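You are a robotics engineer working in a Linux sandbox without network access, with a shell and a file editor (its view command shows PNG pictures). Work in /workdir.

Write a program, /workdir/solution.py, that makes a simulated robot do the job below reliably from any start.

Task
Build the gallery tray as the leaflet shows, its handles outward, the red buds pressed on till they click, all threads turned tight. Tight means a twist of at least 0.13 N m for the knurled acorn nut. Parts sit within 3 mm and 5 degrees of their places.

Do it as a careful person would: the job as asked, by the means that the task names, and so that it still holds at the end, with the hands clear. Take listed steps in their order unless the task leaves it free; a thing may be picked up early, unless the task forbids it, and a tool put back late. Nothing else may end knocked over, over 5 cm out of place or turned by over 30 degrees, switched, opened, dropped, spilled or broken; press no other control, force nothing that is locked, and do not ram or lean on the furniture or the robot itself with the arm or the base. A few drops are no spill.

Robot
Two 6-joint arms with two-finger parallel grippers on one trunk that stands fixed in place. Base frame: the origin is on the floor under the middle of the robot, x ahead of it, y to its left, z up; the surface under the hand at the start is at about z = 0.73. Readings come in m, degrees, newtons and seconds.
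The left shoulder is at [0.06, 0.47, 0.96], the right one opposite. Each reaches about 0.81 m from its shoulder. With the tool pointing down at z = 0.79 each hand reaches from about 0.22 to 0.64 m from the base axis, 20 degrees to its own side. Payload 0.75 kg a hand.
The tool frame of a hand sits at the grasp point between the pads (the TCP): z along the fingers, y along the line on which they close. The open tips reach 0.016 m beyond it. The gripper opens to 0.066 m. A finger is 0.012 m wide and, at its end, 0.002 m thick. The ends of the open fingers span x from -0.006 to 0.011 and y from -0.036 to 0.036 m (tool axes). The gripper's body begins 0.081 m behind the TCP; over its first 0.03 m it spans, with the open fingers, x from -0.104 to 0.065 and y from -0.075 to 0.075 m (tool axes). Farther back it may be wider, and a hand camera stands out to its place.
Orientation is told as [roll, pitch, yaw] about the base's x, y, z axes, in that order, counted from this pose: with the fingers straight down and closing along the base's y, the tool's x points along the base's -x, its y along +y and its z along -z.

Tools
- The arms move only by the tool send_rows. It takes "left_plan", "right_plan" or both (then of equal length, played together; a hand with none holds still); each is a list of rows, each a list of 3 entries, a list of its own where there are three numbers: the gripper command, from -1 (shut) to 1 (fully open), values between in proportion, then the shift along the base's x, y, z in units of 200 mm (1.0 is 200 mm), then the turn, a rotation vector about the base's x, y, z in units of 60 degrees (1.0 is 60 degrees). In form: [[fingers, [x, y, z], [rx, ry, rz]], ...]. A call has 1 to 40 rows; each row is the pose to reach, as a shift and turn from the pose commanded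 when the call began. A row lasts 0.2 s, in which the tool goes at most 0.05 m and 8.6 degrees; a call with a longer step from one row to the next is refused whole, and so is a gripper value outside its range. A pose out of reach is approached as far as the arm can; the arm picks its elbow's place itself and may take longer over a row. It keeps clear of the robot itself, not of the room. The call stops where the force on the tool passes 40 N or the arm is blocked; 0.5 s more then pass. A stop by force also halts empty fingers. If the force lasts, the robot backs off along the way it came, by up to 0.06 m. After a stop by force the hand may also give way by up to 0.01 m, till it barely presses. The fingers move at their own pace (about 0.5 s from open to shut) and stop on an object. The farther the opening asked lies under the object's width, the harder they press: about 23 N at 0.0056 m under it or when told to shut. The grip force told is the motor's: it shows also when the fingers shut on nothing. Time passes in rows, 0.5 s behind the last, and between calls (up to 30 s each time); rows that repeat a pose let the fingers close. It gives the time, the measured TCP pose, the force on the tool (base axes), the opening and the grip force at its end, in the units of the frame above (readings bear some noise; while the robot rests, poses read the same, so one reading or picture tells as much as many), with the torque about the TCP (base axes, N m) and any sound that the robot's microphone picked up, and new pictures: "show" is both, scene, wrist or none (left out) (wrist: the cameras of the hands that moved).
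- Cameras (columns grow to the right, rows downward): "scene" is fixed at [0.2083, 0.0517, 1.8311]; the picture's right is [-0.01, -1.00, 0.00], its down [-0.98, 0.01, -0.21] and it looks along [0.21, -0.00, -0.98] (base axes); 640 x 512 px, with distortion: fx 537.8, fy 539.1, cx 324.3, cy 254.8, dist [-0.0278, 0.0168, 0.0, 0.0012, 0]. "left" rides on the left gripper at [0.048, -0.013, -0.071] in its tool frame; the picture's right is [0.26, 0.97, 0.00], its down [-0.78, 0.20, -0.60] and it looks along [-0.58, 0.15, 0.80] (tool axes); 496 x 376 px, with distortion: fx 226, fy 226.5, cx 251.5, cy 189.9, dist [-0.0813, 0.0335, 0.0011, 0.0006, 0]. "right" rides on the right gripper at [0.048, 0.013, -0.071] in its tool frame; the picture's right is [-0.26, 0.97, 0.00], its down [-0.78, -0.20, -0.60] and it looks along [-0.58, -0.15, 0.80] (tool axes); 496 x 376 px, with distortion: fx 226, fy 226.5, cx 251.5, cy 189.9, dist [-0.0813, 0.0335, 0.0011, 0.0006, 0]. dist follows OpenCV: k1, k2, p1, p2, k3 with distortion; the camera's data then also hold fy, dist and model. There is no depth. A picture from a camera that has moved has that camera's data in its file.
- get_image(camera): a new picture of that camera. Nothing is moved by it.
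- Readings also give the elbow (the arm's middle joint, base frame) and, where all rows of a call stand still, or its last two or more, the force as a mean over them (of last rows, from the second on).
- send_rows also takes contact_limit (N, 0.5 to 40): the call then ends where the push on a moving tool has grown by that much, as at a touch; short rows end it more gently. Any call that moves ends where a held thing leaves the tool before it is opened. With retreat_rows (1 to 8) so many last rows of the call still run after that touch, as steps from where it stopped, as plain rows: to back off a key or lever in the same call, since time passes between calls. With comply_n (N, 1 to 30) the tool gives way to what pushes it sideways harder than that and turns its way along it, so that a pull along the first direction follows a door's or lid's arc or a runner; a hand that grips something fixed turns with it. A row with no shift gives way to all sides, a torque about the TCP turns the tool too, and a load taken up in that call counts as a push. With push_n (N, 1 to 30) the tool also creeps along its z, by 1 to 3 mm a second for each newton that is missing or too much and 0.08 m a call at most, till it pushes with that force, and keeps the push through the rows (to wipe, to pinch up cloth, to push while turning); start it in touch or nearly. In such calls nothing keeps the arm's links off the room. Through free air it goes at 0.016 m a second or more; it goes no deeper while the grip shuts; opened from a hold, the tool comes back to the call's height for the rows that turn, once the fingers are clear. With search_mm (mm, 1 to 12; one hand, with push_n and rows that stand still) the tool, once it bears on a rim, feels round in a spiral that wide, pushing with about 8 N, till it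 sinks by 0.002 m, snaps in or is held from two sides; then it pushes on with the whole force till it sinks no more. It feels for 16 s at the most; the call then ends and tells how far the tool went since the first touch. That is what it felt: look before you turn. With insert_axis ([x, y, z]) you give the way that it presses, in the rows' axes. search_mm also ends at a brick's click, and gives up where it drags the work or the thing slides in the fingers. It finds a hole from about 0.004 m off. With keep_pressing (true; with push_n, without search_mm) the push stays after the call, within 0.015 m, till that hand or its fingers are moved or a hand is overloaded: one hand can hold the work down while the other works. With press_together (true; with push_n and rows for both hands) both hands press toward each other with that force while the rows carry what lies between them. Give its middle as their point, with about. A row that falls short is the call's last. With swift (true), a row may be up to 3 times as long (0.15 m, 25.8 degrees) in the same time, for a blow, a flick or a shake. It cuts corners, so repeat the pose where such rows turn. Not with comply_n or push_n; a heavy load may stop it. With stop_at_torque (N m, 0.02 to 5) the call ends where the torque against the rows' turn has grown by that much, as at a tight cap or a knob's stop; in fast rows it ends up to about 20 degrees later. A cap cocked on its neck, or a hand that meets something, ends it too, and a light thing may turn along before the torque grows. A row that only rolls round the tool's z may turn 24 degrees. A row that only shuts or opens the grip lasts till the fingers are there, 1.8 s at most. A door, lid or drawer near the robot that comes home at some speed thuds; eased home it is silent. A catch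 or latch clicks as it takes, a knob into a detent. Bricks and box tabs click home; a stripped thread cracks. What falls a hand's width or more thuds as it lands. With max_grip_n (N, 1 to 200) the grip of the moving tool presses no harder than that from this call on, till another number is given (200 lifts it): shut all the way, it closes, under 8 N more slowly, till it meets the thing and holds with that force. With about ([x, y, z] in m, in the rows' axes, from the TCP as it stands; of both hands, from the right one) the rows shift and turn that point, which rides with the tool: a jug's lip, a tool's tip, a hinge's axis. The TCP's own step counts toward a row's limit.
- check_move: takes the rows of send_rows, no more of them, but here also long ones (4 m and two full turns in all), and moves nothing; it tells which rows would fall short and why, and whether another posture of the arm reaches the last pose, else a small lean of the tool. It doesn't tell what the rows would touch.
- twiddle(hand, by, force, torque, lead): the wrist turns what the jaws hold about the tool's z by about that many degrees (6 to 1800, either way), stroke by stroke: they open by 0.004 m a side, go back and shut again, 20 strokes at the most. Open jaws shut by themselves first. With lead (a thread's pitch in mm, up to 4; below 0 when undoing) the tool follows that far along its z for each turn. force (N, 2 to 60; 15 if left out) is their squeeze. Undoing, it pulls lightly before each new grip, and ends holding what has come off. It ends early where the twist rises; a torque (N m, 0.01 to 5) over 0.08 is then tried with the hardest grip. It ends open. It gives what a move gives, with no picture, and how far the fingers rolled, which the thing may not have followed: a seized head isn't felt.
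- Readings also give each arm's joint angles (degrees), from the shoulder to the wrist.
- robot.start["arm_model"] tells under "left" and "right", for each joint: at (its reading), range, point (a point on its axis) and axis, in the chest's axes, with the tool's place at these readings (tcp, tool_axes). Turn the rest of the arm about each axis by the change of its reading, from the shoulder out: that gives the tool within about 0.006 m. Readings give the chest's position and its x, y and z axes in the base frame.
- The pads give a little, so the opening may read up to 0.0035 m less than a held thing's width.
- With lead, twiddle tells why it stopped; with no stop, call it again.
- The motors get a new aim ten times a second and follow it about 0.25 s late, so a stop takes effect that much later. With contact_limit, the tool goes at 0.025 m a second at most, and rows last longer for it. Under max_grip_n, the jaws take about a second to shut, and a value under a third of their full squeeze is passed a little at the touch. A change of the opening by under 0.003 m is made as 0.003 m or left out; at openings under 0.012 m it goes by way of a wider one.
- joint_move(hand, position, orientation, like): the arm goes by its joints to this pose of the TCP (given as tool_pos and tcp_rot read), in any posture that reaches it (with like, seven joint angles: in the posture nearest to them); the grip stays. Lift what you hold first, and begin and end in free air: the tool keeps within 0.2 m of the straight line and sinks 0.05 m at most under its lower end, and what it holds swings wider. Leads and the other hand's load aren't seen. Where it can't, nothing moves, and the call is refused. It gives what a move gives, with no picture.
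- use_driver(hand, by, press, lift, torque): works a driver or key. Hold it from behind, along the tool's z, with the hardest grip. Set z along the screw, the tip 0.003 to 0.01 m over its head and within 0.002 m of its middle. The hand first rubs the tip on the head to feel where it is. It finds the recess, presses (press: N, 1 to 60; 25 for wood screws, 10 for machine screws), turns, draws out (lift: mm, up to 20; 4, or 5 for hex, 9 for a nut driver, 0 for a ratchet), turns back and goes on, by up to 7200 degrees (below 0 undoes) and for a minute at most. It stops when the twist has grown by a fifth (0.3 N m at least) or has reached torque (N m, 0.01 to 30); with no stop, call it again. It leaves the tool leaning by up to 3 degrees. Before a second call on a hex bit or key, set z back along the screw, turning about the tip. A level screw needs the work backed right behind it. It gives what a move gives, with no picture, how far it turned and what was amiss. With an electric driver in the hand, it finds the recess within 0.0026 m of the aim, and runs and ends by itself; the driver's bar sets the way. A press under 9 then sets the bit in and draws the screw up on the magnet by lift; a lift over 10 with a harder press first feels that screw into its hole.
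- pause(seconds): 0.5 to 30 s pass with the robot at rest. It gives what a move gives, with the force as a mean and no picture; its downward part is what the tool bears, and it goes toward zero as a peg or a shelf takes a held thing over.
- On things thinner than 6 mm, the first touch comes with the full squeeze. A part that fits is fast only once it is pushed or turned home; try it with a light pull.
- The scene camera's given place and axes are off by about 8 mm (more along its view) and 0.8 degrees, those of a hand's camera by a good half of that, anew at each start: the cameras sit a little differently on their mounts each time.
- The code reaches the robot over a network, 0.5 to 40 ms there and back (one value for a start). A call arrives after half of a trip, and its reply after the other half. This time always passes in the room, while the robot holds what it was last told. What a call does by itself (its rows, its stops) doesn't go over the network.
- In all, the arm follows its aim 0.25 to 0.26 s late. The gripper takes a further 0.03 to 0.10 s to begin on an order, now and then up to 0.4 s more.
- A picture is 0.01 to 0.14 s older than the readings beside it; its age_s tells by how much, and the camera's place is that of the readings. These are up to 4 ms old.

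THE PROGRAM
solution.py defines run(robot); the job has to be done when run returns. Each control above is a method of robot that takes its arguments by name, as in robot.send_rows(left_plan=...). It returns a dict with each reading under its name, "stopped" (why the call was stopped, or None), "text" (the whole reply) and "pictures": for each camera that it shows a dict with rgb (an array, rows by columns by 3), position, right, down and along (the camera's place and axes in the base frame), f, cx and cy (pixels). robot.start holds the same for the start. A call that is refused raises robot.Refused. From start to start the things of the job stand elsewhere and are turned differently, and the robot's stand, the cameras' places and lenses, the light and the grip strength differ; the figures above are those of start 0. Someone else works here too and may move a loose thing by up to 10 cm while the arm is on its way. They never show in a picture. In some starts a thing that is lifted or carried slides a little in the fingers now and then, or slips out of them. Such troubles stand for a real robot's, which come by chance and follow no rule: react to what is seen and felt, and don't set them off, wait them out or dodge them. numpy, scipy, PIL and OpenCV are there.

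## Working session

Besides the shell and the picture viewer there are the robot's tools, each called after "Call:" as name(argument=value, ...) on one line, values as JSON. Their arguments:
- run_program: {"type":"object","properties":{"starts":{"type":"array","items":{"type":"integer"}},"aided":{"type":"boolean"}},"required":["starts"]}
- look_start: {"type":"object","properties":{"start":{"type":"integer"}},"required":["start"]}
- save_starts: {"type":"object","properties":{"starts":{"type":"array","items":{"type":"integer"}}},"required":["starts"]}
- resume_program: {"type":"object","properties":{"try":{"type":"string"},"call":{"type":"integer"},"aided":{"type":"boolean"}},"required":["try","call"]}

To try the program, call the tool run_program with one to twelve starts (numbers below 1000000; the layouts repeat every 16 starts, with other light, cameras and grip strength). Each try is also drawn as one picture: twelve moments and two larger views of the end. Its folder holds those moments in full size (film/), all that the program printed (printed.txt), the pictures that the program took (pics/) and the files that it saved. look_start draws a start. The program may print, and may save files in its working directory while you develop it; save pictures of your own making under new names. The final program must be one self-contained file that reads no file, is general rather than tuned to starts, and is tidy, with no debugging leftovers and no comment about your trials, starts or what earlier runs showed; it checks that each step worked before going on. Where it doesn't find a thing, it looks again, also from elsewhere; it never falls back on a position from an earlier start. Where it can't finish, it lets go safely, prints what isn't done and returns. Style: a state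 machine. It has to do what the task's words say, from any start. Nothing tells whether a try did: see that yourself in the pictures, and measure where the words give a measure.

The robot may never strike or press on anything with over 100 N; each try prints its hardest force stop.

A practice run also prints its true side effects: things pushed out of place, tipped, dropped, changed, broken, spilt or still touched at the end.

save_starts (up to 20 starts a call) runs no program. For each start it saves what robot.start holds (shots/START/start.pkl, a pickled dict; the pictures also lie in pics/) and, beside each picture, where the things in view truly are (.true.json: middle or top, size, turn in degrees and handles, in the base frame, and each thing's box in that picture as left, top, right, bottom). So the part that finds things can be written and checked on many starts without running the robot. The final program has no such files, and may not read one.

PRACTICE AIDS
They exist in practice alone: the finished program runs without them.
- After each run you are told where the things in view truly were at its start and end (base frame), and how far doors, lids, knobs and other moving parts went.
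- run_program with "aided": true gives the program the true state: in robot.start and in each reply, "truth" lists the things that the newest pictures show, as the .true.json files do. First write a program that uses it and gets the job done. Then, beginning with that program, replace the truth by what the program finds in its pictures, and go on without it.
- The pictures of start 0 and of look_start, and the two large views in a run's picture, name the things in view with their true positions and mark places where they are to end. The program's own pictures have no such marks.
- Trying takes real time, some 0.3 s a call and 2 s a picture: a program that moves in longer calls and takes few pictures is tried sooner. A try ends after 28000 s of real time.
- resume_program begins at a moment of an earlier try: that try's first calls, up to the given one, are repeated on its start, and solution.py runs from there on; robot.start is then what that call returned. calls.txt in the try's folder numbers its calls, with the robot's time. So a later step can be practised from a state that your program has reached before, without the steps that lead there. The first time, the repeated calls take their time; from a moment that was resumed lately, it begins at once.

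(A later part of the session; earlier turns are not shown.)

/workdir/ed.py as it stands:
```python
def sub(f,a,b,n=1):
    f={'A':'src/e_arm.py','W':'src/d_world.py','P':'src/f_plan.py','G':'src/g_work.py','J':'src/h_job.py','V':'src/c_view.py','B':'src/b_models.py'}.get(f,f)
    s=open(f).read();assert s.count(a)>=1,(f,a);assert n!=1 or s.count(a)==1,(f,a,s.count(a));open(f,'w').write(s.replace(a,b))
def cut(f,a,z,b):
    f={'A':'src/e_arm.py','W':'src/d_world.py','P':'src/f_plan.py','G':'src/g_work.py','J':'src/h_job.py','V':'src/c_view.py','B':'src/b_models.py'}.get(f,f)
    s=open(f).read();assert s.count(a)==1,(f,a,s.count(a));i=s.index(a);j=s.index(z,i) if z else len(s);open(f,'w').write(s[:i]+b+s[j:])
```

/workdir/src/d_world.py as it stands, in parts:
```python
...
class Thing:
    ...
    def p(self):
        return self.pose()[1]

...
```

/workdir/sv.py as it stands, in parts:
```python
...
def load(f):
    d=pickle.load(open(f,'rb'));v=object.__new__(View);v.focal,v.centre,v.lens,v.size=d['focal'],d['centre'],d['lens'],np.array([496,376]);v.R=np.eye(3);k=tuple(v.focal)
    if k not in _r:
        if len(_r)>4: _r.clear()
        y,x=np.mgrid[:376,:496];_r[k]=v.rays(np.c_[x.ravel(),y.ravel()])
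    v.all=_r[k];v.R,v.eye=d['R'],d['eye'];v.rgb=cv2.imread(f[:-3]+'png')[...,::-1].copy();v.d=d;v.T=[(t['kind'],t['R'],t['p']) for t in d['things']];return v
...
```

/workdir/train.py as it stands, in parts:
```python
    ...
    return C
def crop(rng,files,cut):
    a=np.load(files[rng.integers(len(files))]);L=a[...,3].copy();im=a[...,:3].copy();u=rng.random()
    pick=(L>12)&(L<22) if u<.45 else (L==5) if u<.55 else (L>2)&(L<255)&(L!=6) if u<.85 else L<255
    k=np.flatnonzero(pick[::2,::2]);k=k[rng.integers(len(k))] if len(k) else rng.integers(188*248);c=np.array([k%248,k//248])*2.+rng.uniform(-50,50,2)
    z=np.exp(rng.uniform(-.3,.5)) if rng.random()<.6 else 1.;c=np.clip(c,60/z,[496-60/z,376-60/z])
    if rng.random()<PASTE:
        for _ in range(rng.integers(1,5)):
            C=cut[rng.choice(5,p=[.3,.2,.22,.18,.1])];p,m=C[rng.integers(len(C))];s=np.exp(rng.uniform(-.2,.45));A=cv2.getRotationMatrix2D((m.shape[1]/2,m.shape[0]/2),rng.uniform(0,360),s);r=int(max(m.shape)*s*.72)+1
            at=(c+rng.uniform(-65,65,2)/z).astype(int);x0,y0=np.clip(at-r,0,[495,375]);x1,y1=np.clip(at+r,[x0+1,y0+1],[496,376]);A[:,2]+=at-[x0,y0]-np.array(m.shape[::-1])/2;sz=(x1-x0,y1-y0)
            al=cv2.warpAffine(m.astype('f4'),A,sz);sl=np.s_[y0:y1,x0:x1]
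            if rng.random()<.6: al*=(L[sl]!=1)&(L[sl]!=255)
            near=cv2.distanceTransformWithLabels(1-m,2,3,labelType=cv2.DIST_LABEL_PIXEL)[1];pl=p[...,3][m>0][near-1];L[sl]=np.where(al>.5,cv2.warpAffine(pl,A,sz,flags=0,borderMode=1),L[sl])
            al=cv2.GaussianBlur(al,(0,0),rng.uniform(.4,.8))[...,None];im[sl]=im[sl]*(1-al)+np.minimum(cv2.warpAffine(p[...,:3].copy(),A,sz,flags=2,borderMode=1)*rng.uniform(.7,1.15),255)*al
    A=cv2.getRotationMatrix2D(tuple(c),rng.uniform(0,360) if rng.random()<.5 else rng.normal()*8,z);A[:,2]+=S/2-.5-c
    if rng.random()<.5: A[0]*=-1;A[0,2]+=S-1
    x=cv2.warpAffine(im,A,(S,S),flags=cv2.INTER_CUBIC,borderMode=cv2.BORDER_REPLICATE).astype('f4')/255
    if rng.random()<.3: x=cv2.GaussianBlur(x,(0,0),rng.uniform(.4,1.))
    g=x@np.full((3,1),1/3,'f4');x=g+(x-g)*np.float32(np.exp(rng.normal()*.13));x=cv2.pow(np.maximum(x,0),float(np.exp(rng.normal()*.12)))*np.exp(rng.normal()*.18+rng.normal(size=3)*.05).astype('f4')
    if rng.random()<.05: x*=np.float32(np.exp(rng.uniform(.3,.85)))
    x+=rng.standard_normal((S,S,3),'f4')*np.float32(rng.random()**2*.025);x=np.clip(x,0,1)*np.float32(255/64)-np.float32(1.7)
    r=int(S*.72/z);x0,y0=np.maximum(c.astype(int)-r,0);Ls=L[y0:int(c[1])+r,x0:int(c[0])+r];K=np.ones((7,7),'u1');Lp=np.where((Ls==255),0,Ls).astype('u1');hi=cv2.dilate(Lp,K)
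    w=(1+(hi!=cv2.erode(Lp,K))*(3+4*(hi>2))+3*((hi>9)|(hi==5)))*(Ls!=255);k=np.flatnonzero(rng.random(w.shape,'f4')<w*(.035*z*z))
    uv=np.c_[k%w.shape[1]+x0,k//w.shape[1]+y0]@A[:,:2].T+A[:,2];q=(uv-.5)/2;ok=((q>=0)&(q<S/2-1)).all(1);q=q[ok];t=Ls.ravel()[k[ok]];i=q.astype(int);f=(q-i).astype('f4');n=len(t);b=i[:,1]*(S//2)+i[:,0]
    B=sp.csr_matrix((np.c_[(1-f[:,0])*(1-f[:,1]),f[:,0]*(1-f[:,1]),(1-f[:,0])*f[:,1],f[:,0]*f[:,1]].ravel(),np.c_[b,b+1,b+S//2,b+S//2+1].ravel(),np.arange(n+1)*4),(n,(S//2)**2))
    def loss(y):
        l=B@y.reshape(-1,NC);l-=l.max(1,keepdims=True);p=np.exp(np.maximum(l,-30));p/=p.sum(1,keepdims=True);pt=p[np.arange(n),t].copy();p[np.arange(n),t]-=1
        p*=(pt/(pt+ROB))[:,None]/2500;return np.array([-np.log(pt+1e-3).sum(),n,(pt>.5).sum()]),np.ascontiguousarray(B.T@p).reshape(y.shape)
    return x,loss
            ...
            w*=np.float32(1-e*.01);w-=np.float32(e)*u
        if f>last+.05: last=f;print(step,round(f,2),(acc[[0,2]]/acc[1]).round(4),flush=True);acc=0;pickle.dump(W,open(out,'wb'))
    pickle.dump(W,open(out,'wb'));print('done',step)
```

View /workdir/v/m.png

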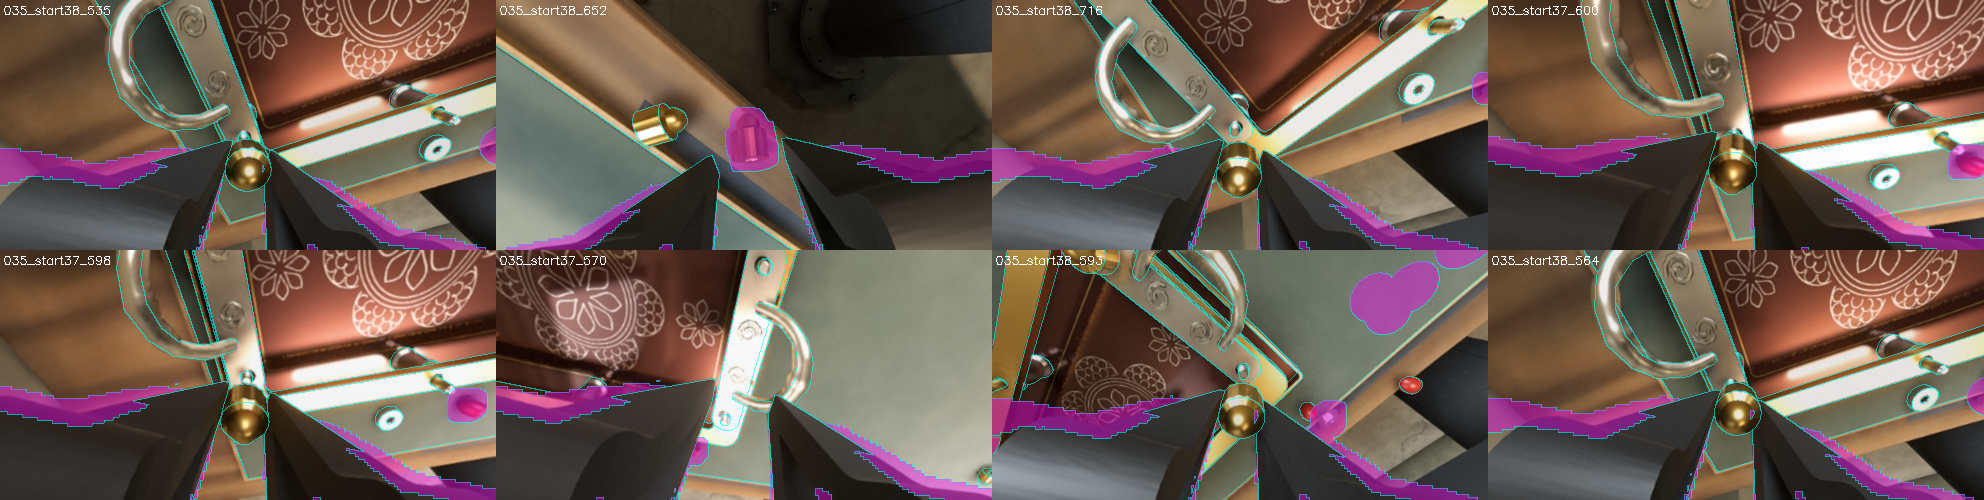

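```bash
cd /workdir; grep -n "NEW" train.py | cut -c230-600; python - <<'EOF'
from ed import *
sub('train.py',"""    a=np.load(files[rng.integers(len(files))]);L=a[...,3].copy();im=a[...,:3].copy();u=rng.random()
    pick=(L>12)&(L<22) if u<.45 else (L==5) if u<.55 else (L>2)&(L<255)&(L!=6) if u<.85 else L<255
    k=np.flatnonzero(pick[::2,::2]);k=k[rng.integers(len(k))] if len(k) else rng.integers(188*248);c=np.array([k%248,k//248])*2.+rng.uniform(-50,50,2)
""","""    hard=POOL.pop(rng.integers(len(POOL))) if len(POOL)>200 and rng.random()<.5 else None;fi=hard[0] if hard else rng.integers(len(files))
    a=np.load(files[fi]);L=a[...,3].copy();im=a[...,:3].copy();u=rng.random()
    if hard: c=np.array(hard[1:3])+rng.uniform(-35,35,2)
    else:
        pick=(L>12)&(L<22) if u<.4 else (L==5) if u<.55 else (L>2)&(L<255)&(L!=6) if u<.85 else L<255
        k=np.flatnonzero(pick[::2,::2]);k=k[rng.integers(len(k))] if len(k) else rng.integers(188*248);c=np.array([k%248,k//248])*2.+rng.uniform(-50,50,2)
""")
sub('train.py',"    if rng.random()<PASTE:\n","    pasted=not hard and rng.random()<PASTE\n    if pasted:\n")
sub('train.py',"rng.uniform(0,360) if rng.random()<.5 else","rng.uniform(0,360) if rng.random()<.35 else")
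sub('train.py',"""        p*=(pt/(pt+ROB))[:,None]/2500;""","""        bad=np.flatnonzero((pt<.15)&((t>2)|(p[:,:3].sum(1)<-.5)));gen=hard[3]+1 if hard else 0
        if not pasted and gen<4:
            for _ in range(min(rng.poisson(len(bad)/140),3 if gen==0 else 1)): j=k[ok][bad[rng.integers(len(bad))]];POOL.append((fi,j%w.shape[1]+x0,j//w.shape[1]+y0,gen))
            del POOL[:-1500]
        p*=(pt/(pt+ROB))[:,None]/2500;""")
sub('train.py',"def crop(rng","POOL=[]\ndef crop(rng")
sub('train.py',"print(step,round(f,2),(acc[[0,2]]/acc[1]).round(4),flush=True)","print(step,round(f,2),(acc[[0,2]]/acc[1]).round(4),len(POOL),np.bincount([h[3] for h in POOL]+[0]),flush=True)")
EOF
(NEW=32 REP=2 nohup nice -n 19 python train.py v/w5.pkl 25 0.008 2 0.3 v/w4.pkl > v/w5.log 2>&1 &) ; ./tt 035_start39 225 310 220 | grep -v "line_up\|put_down\|mount \|engage \[" | sed 's/frame\[[^]]*\]t[0-9/]*//' | cut -c1-150 | head -90
```

```text
n(files),[len(c) for c in cut],flush=True);files+=[f for f in files if f[3:6].isdigit() and int(f[3:6])>=int(os.environ.get('NEW',999))]*int(os.environ.get('REP',1))
 225 397.0 go l 2 [459.8 445.6 876.2] miss [-0.6 -0.5 -1.3] [-0. -0.1 0.3] op14.5 Fz-1
 226 397.0 forget [baluster@[316 322 732]]
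 226 397.0 look l 226 plat:0.88/339 fram:0.77/78 balu:0.37/32X balu*:0.93/69 |  baluster[0.7 -0.4 -0.1]t2/1
 227 398.6 go l 1 [459.8 446.3 860.7] miss [-0. -0.8 0.6] [-0.1 -0. 0. ] op14.5 Fz1
 228 398.6 look l 228 plat:0.88/357 fram:0.53/79 balu:0.46/34X balu*:0.94/70 |  baluster[1.2 -0.3 -0.2]t1/1
 228 398.6 slip_on [0]
 229 400.0 go l 1 [459.8 446.1 853.5] miss [0. -1.3 0.3] [0.1 0.1 0. ] op14.5 Fz2
 232 403.4 sink 842.5 miss 1.4 off [-0.4 -1.1 -5.6] op14.5 Fz1
 232 403.4 slip_on -> True
 232 403.4 engage -> True
 232 403.4 push_home []
 233 404.9 go l 1 [459.8 446.1 829.2] miss [0.1 -0.8 -1.1] [-0.2 -0. -0. ] T op14.5 Fz2
 234 406.3 go l 1 [459.8 446.1 814.5] miss [0. -0.6 -0.5] [-0.1 -0.1 0.1] T op14.5 Fz3
 235 407.8 go l 1 [459.8 446.1 799.7] miss [0.4 -0.7 -0.5] [-0.2 -0.1 -0.1] T op14.5 Fz2
 236 409.0 go l 1 [459.8 446.1 793.2] miss [0.8 -0.5 3.4] [-0.2 -0.3 -0.1] T op14.5 Fz11
 237 409.7 attach [baluster@[461 448 765],seat-baluster[112 45]]
 237 409.7 leave [seat-baluster[112 45]]
 238 410.7 fingers [0.0215] -> 21.5
 239 412.6 go l 1 [460.6 446.1 865.5] miss [-0.6 -0.3 1.4] [-0.1 -0.2 -0.3] op21.5 Fz-4
 240 412.6 look l 240 plat:0.85/352 fram:0.57/104 | 
 240 412.6 ===== baluster
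 240 412.6 grasp [baluster@[363 94 740],[left]]
 241 417.5 go l 2 [359.8 94. 798.2] miss [-0.6 1.2 -0.7] [-0.2 0.1 -0.1] op30.4 Fz2
 242 417.5 forget [baluster@[315 236 734]]
 242 417.5 look l 242 balu:0.00/43X rose:0.18/69X | 
 243 418.9 go l 1 [359.8 93.8 796.9] miss [2.8 2. -0.7] [0.1 0.1 -0.1] op30.4 Fz1
 244 420.3 go l 1 [359.8 93.8 775.9] miss [-0.8 0. -0.1] [-0. 0. -0.2] op30.4 Fz2
 246 422.4 sink 770.9 miss -0.9 off [0.6 1.1 -0.9] op30.4 Fz2
 247 423.3 fingers [] -> 14.5
 248 426.6 go l 2 [546.7 223.9 875.9] miss [0.8 3.4 -1.2] [-0. 0. 0.] op14.5 Fz-2
 249 426.6 look l 249 plat:0.84/142 rail:0.92/55 fram:0.38/29X hand:0.05/26X balu*:0.88/79 |  baluster[0.8 -0.2 0.6]t2/1
 250 428.3 go l 1 [546. 223.6 859.4] miss [-1. -1.4 -0.1] [0. 0.1 -0.1] op14.5 Fz1
 251 428.3 look l 251 plat:0.78/121 rail:0.89/19 fram:0.57/11 balu*:0.91/75 |  baluster[-0.2 -0.3 0.9]t0/1
 251 428.3 slip_on [0]
 252 429.9 go l 1 [546.1 223.7 851.5] miss [-0.8 0.1 -2.3] [0.1 0.4 0. ] op14.5 Fz0
 254 432.2 sink 840.5 miss -0.2 off [-0.4 -0.4 -7.2] op14.5 Fz-0
 254 432.2 slip_on -> True
 254 432.2 engage -> True
 254 432.2 push_home []
 255 433.7 go l 1 [546.1 223.7 826.1] miss [1. -0.9 1.3] [-0. 0. -0.] T op14.5 Fz3
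 256 435.2 go l 1 [546.1 223.7 811.9] miss [0.7 -0.8 0.7] [0. 0.1 -0. ] T op14.5 Fz2
 257 436.8 go l 1 [546.1 223.7 797.7] miss [0.2 -0.7 0.3] [0. 0.1 -0.1] T op14.5 Fz1
 258 437.9 go l 1 [546.1 223.7 791.2] miss [1. -1.1 4. ] [-0.1 -0.2 0.1] T op14.5 Fz7
 259 438.7 attach [baluster@[550 223 766],seat-baluster[-112 -45]]
 259 438.7 leave [seat-baluster[-112 -45]]
 260 439.6 fingers [0.0215] -> 21.5
 261 441.6 go l 1 [546.3 222.4 864.2] miss [-0.3 -1.3 2.4] [-0.1 -0.3 0.1] op21.5 Fz-3
 262 441.6 look l 262 plat:0.88/179 rail:0.90/37 fram:0.78/17 | 
 262 441.6 ===== baluster
 263 443.9 go l 1 [326.8 225.3 900.1] miss [1. -2.2 3. ] [-0.2 -0.1 -0. ] op65.7 Fz-0
 264 443.9 add baluster@[323 319 739] t86
 264 443.9 add baluster@[317 239 738] t96
 264 443.9 look l 264 plat:0.93/125 | 
 264 443.9 transfer [[baluster@[323 320 739],baluster@[317 239 738]]]
 264 443.9 grasp [baluster@[317 239 738],[left,right]]
 265 449.1 go l 2 [323.1 239.4 771.1] miss [1.2 -0.4 1.9] [-0.4 0.1 0.6] op29.7 Fz14
 266 449.1 add rosette@[332 59 735] t24
 266 449.1 look l 266 | 
 267 451.5 go l 1 [323.5 239.6 750.8] miss [3.4 -3.2 0.2] [-0.7 -0.4 0.5] op29.7 Fz4
 268 452.3 go l 1 [323.5 239.6 750.8] miss [3.5 -3.2 -0.3] [-0.6 -0.5 0.4] op29.7 Fz-2
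 274 458.1 sink 745.8 miss 0.4 off [5. 0. 0.6] op29.4 Fz12
 275 459.0 fingers [] -> 14.5
 276 465.7 go l 3 [303.2 246.5 776.8] miss [-1.7 -6.5 -1.6] [-1.5 0.4 0.2] op14.5 Fz2
 277 465.7 look l 277 plat:0.18/24X balu*:0.31/49X | baluster[0.8 -1.7 -1. ]t164/23
 278 467.3 go l 1 [303.1 246.5 775.7] miss [-0.1 -6.3 -0.8] [-1.6 0.4 0.7] op14.5 Fz-2
 279 468.7 go l 1 [303.1 246.5 758.8] miss [-1.3 -6.6 -2.5] [-1.7 0.5 0.4] op14.5 Fz3
 280 470.2 go l 1 [303.1 246.5 752.8] miss [0.2 -7.2 2.8] [-1.7 0.3 0.9] T op14.5 Fz1
 281 471.1 !! None ['heard: thud']
 281 471.1 fingers [0.0245] -> 24.4
 282 472.7 !! None ['heard: thud']
 282 472.7 go l 1 [303.6 239.5 790.5] miss [-2.2 -6.6 -3.2] [-1.5 0.8 0.3] op24.4 Fz-4
 282 472.7 ===== baluster
 282 472.7 grasp [baluster@[302 232 730],[left]]
 283 478.9 go l 3 [299.2 232.5 788.2] miss [-5.7 -1.7 -4.6] [-0.1 2. 0.1] op30.4 Fz2
 284 478.9 forget [baluster@[302 232 730]]
 284 478.9 look l 284 fing*:0.42/55X balu:0.33/36X balu:0.00/85X | 
 284 478.9 SETBACK the baluster is not where it was
 285 479.9 fingers [0.0374] -> 37.6
 286 481.8 go l 1 [291.5 232. 851.7] miss [-5.5 -2.6 -5.4] [-0.3 2.1 0.3] op37.6 Fz-3
 286 481.8 ===== baluster
 286 481.8 transfer [[baluster@[323 320 738]]]
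 286 481.8 grasp [baluster@[323 320 738],[left,right]]
 287 486.9 go l 3 [329.3 320.4 771.8] miss [0.4 -0.3 -4.4] [-0.3 0.6 0.5] op30.4 Fz2
 288 486.9 look l 288 fing*:0.20/53X hand:0.44/228X | 
 289 489.1 go l 1 [328.5 320.4 767.5] miss [3.1 -0.5 -0.9] [-0.6 0.2 0.3] op30.4 Fz3
 290 490.4 go l 1 [328.5 320.4 750.2] miss [2.9 1.8 -0.5] [-0.6 -0.2 0.4] op30.4 Fz4
 291 491.4 go l 1 [328.5 320.4 750.2] miss [2.9 1.4 -0.3] [-0.4 -0.4 0.2] op30.4 Fz-6
 293 493.4 sink 745.2 miss -0.5 off [3.3 -2.4 -0.5] op30.7 Fz7
 294 494.4 fingers [] -> 14.5
 296 505.3 go l 3 [320.3 255.6 776.1] miss [-4.1 0.3 -0.9] [1.4 0.7 1. ] op14.5 Fz2
```

```bash
cd /workdir; tail -5 v/w5.log; ps aux | grep train | head -3; wc -l src/*.py
```

```text
2873 [635, 282, 377, 127, 155]
agent    11203  0.0  0.0   4320  2648 ?        S    02:56   0:00 grep train
    68 src/a_geom.py
   160 src/b_models.py
   202 src/c_view.py
   402 src/d_world.py
   351 src/e_arm.py
   458 src/f_plan.py
   488 src/g_work.py
   263 src/h_job.py
  2392 total
```

```bash
cd /workdir; cat src/h_job.py
```

```text
# ---------------------------------------------------------------- the job

NUT_OPENING = 24.5 * MM
NUT_TOOL_HEIGHT = 18.7 * MM
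TIGHT = .17


class Job:
    """The state machine. Each state does one piece of work, checks it and names the next state."""

    STEPS = ('baluster', 'rail', 'handle', 'nut', 'rosette', 'bud')
    PATIENCE = {'survey': 3, 'make_room': 22, 'plate': 6, 'draw': 14, 'baluster': 34, 'rail': 10, 'handle': 14,
                'nut': 34, 'rosette': 16, 'bud': 20, 'check': 4}

    def __init__(self, robot):
        self.worker, self.seats, self.state, self.visits = Worker(robot), tray_seats(), 'survey', Counter()
        self.world, self.planner, self.hand = self.worker.world, self.worker.planner, self.worker.left

    def run(self):
        try:
            while self.state != 'done':
                self.step()
        except Stuck as reason:
            print(f'Giving up: {reason}.')
        self.finish()

    def step(self):
        self.visits[self.state] += 1
        self.worker.subject = None
        if self.visits[self.state] > self.PATIENCE[self.state]:
            raise Stuck(f'the step "{self.state}" does not work out')
        try:
            if self.state != 'survey' and not self.world.known('frame'):
                self.worker.find('frame')
                self.state = 'draw' if self.seats[0].done else self.state
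            self.state = self.assemble(self.state) if self.state in self.STEPS else getattr(self, self.state)()
        except Setback as setback:
            print(f'Setback in step "{self.state}": {setback}.')
            if self.worker.subject:
                self.worker.subject.failures += 1
            self.recover()

    def recover(self):
        for _ in range(3):
            try:
                return self.worker.free_hands()
            except Setback as setback:
                print(f'Setback while freeing the hands: {setback}.')

    def finish(self):
        if self.state != 'done':
            self.recover()
        for hand in self.world.hands:
            try:
                self.worker.park(hand)
            except Setback as setback:
                print(f'The {hand.side} hand could not be parked: {setback}.')
        missing = Counter(seat.kind for seat in self.seats if not seat.done)
        print('Not done: ' + ', '.join(f'{count} x {kind}' for kind, count in missing.items()) if missing else
              'The tray is built.')

    def open_seats(self, kind):
        return [seat for seat in self.seats if seat.kind == kind and not seat.done]

    def survey(self):
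        self.worker.survey()
        self.worker.search(lambda: all(len(self.world.known(kind)) >= count for kind, count in COUNT.items()),
                           self.world.mat.p)
        for rail in self.world.known('rail'):
            self.planner.kept_free['battens'] = rail.cloud()
        return 'make_room'

    def cleared(self, purpose, outline):
        """Whether nothing lies within an outline that is to be kept free; else one thing is taken out of it."""
        self.planner.kept_free[purpose] = outline
        blockers = [thing for thing in self.planner.blockers(outline) if thing.failures < 3]
        if blockers:
            kind = blockers[0].kind
            self.worker.transfer([thing for thing in blockers if thing.kind == kind], self.planner.handy(kind))
            self.worker.subject.failures += self.worker.subject in self.planner.blockers(outline)
        return not blockers

    def make_room(self):
        """Sets the frame where it can take the plate, and clears the way on from there."""
        frame = self.worker.frame
        R, p = self.planner.staging_place(frame)
        place = (R, p) if self.planner.stud_span(R, p) < STUD_REACH else self.planner.building_place((R, p))
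        self.planner.kept_free['rail'] = self.planner.relay_place(place)
        if not self.cleared('way', self.planner.way((R, p), place)):
            return 'make_room'
        if self.planner.takes_plate(frame):
            return 'plate'
        haul = self.planner.haul(self.hand, frame.p)
        if haul.any() and not self.cleared('way', np.r_[frame.cloud(), frame.cloud() + 1.3 * haul]):
            return 'make_room'
        self.worker.transfer([frame], lambda axes, middles: 25 * np.linalg.norm(middles - p, axis=1)
                             + 4 * abs(axes[:, 0] @ R[:, 1]))
        self.worker.inspect(frame.p, 1)
        return 'make_room'

    def plate(self):
        if not self.planner.takes_plate(self.worker.frame):
            return 'make_room'
        self.mount_large('plate')
        return 'draw' if self.seats[0].done else 'plate'

    def draw(self):
        """Draws frame and plate to where the left hand reaches every stud from straight above."""
        frame = self.worker.frame
        if self.planner.workable(frame):
            self.planner.kept_free['way'] = self.planner.way(frame.pose())
            return self.STEPS[0]
        place = self.planner.building_place(frame.pose())
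        if self.cleared('way', self.planner.way(frame.pose(), place)):
            self.worker.drag(self.seats[0].part, *place)
        return 'draw'

    def assemble(self, kind):
        if not self.open_seats(kind):
            return (*self.STEPS, 'check')[self.STEPS.index(kind) + 1]
        if not self.planner.workable(self.worker.frame):
            return 'draw'
        unfinished = [seat for seat in self.open_seats(kind) if seat.part]
        if unfinished:
            (self.tighten if kind == 'nut' else self.press_on_top)(unfinished[0])
        else:
            (self.mount_small if kind in RADIUS else self.mount_large)(kind)
        return kind

    def ready_part(self, kind):
        """A part that the left hand can take and mount, and its goals; if there is none, one is moved nearer."""
        def goals(_):
            return self.planner.seat_goals(self.worker.frame, self.open_seats(kind))

        parts = self.worker.find(kind)
        plans = [(self.planner.best_pick(t, [self.hand], self.planner.grips(t, True), goals(t)), t) for t in parts]
        cost, part = min(((plan[0] + t.failures if plan else np.inf, t) for plan, t in plans), key=lambda e: e[0])
        if cost < 2.2 + .3 * self.visits[kind] / COUNT[kind] or kind == 'plate' and cost < np.inf:
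            return part, goals
        if kind != 'rail' or self.cleared('rail', self.planner.relay_place(self.worker.frame.pose())):
            self.worker.transfer(parts, self.planner.handy(kind))
        return None, None

    def note_seated(self, kind):
        for thing in self.world.loose(kind):
            for seat in self.open_seats(kind):
                if self.worker.seated(thing, seat):
                    self.worker.attach(thing, seat)
                    self.planner.kept_free.pop(kind, None)
                    return True
        return False

    def mount_large(self, kind):
        worker = self.worker
        worker.find(kind)
        if self.note_seated(kind):
            return
        part, goals = self.ready_part(kind)
        if not part:
            return
        worker.pick(part, [self.hand], True, goals)
        fitting = worker.mount(self.open_seats(kind))
        fitting.push_home()
        self.hand.caught = False
        worker.let_go(self.hand, 6 * MM, .06)
        fitting.look()
        if not self.note_seated(kind):
            worker.inspect(part.p - .03 * UP, 2)
            if not self.note_seated(kind):
                raise Setback(f'the {kind} is not down on its seat')

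    def mount_small(self, kind):
        part, goals = self.ready_part(kind)
        if not part:
            return
        hand, worker = self.hand, self.worker
        worker.pick(part, [hand], True, goals)
        fitting = worker.mount(self.open_seats(kind))
        seat, part = fitting.seat, hand.held
        if kind == 'nut':
            seat.part = part
            hand.roll(hand.joints[5] + STROKE)
        elif kind == 'bud':
            seat.part = part
            seat.fast = any('snap' in hand.press(push * MM) for push in (14, 20))
        else:
            fitting.push_home()
        hand.relax()
        hand.held, hand.caught = None, False
        worker.attach(part, seat)
        if kind == 'nut':
            hand.work_fingers(NUT_OPENING)
            return self.tighten(seat)
        self.leave(seat)

    def leave(self, seat):
        """Lets go of a small part on its seat and checks from above that it is there."""
        self.worker.let_go(self.hand, 7 * MM, max(seat.top - seat.p[2], HEIGHT[seat.kind]) + .015)
        fit = self.worker.look(self.hand).get(seat.part)
        if fit and fit.size > 12 and fit.present < .15:
            self.world.forget(seat.part)
            seat.part, seat.fast = None, seat.kind not in ('nut', 'bud')
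            raise Setback(f'the {seat.kind} is not on its stud')

    def tighten(self, seat):
        """Turns a nut that is on its thread, stroke by stroke, till the twist shows it tight."""
        hand, frame = self.hand, self.worker.frame
        p = frame.p + frame.R @ seat.p + UP * NUT_TOOL_HEIGHT
        R = frame.R @ DOWN
        R = R @ rot_z(hand.solve(R, p)[5] - STROKE)
        hand.set_grip(NUT_OPENING)
        if norm(hand.p - p) > .012:
            self.worker.use(hand)
            self.worker.travel(hand, R, p + .03 * UP)
        free = 1.
        for stroke in range(13):
            hand.roll(hand.joints[5] - STROKE)
            if norm(hand.p - p) > 1 * MM:
                hand.go((R, p, .006), touching=True)
            hand.work_fingers(None)
            if hand.opening < 14 * MM:
                break
            stopped = hand.roll(hand.joints[5] + STROKE, stop_at_torque=.09)['stopped']
            free = min(free, .13 if stopped else max(hand.twist, .06))
            if stopped or hand.twist > free + .08:
                for _ in range(5):
                    hand.roll(8 * DEG, 3 * DEG)
                    seat.fast = hand.twist > free + TIGHT
                    if seat.fast or hand.joints[5] < -STROKE - 10 * DEG:
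                        break
                hand.relax()
            if seat.fast:
                break
            hand.work_fingers(NUT_OPENING)
        self.leave(seat)

    def press_on_top(self, seat):
        """Presses a bud that stands on its stud with the shut fingers till it clicks."""
        hand, frame = self.hand, self.worker.frame
        goals = self.planner.seat_goals(frame, [seat])
        own_p = TIP + UP * (HEIGHT['bud'] + 3 * MM)
        _, R, p, _ = self.planner.best_goal(hand, DOWN, own_p, 0, goals, hand.joints, Obstacles([]))
        if R is None:
            raise Setback('the bud is out of reach')
        self.worker.use(hand)
        hand.set_grip(None)
        self.worker.travel(hand, R, p + 5 * MM * UP)
        hand.line_up(TIP[None], (p + R @ TIP)[None], .6 * MM)
        hand.sink(p[2] - 6 * MM)
        seat.fast = any('snap' in hand.press(push * MM) for push in (14, 22, 30))
        hand.go((R, p + 6 * MM * UP, .008))
        hand.set_grip(.03)
        self.leave(seat)

    def check(self):
        self.worker.inspect(self.worker.frame.p + .03 * UP, 2)
        return 'done'


def run(robot):
    Job(robot).run()
```

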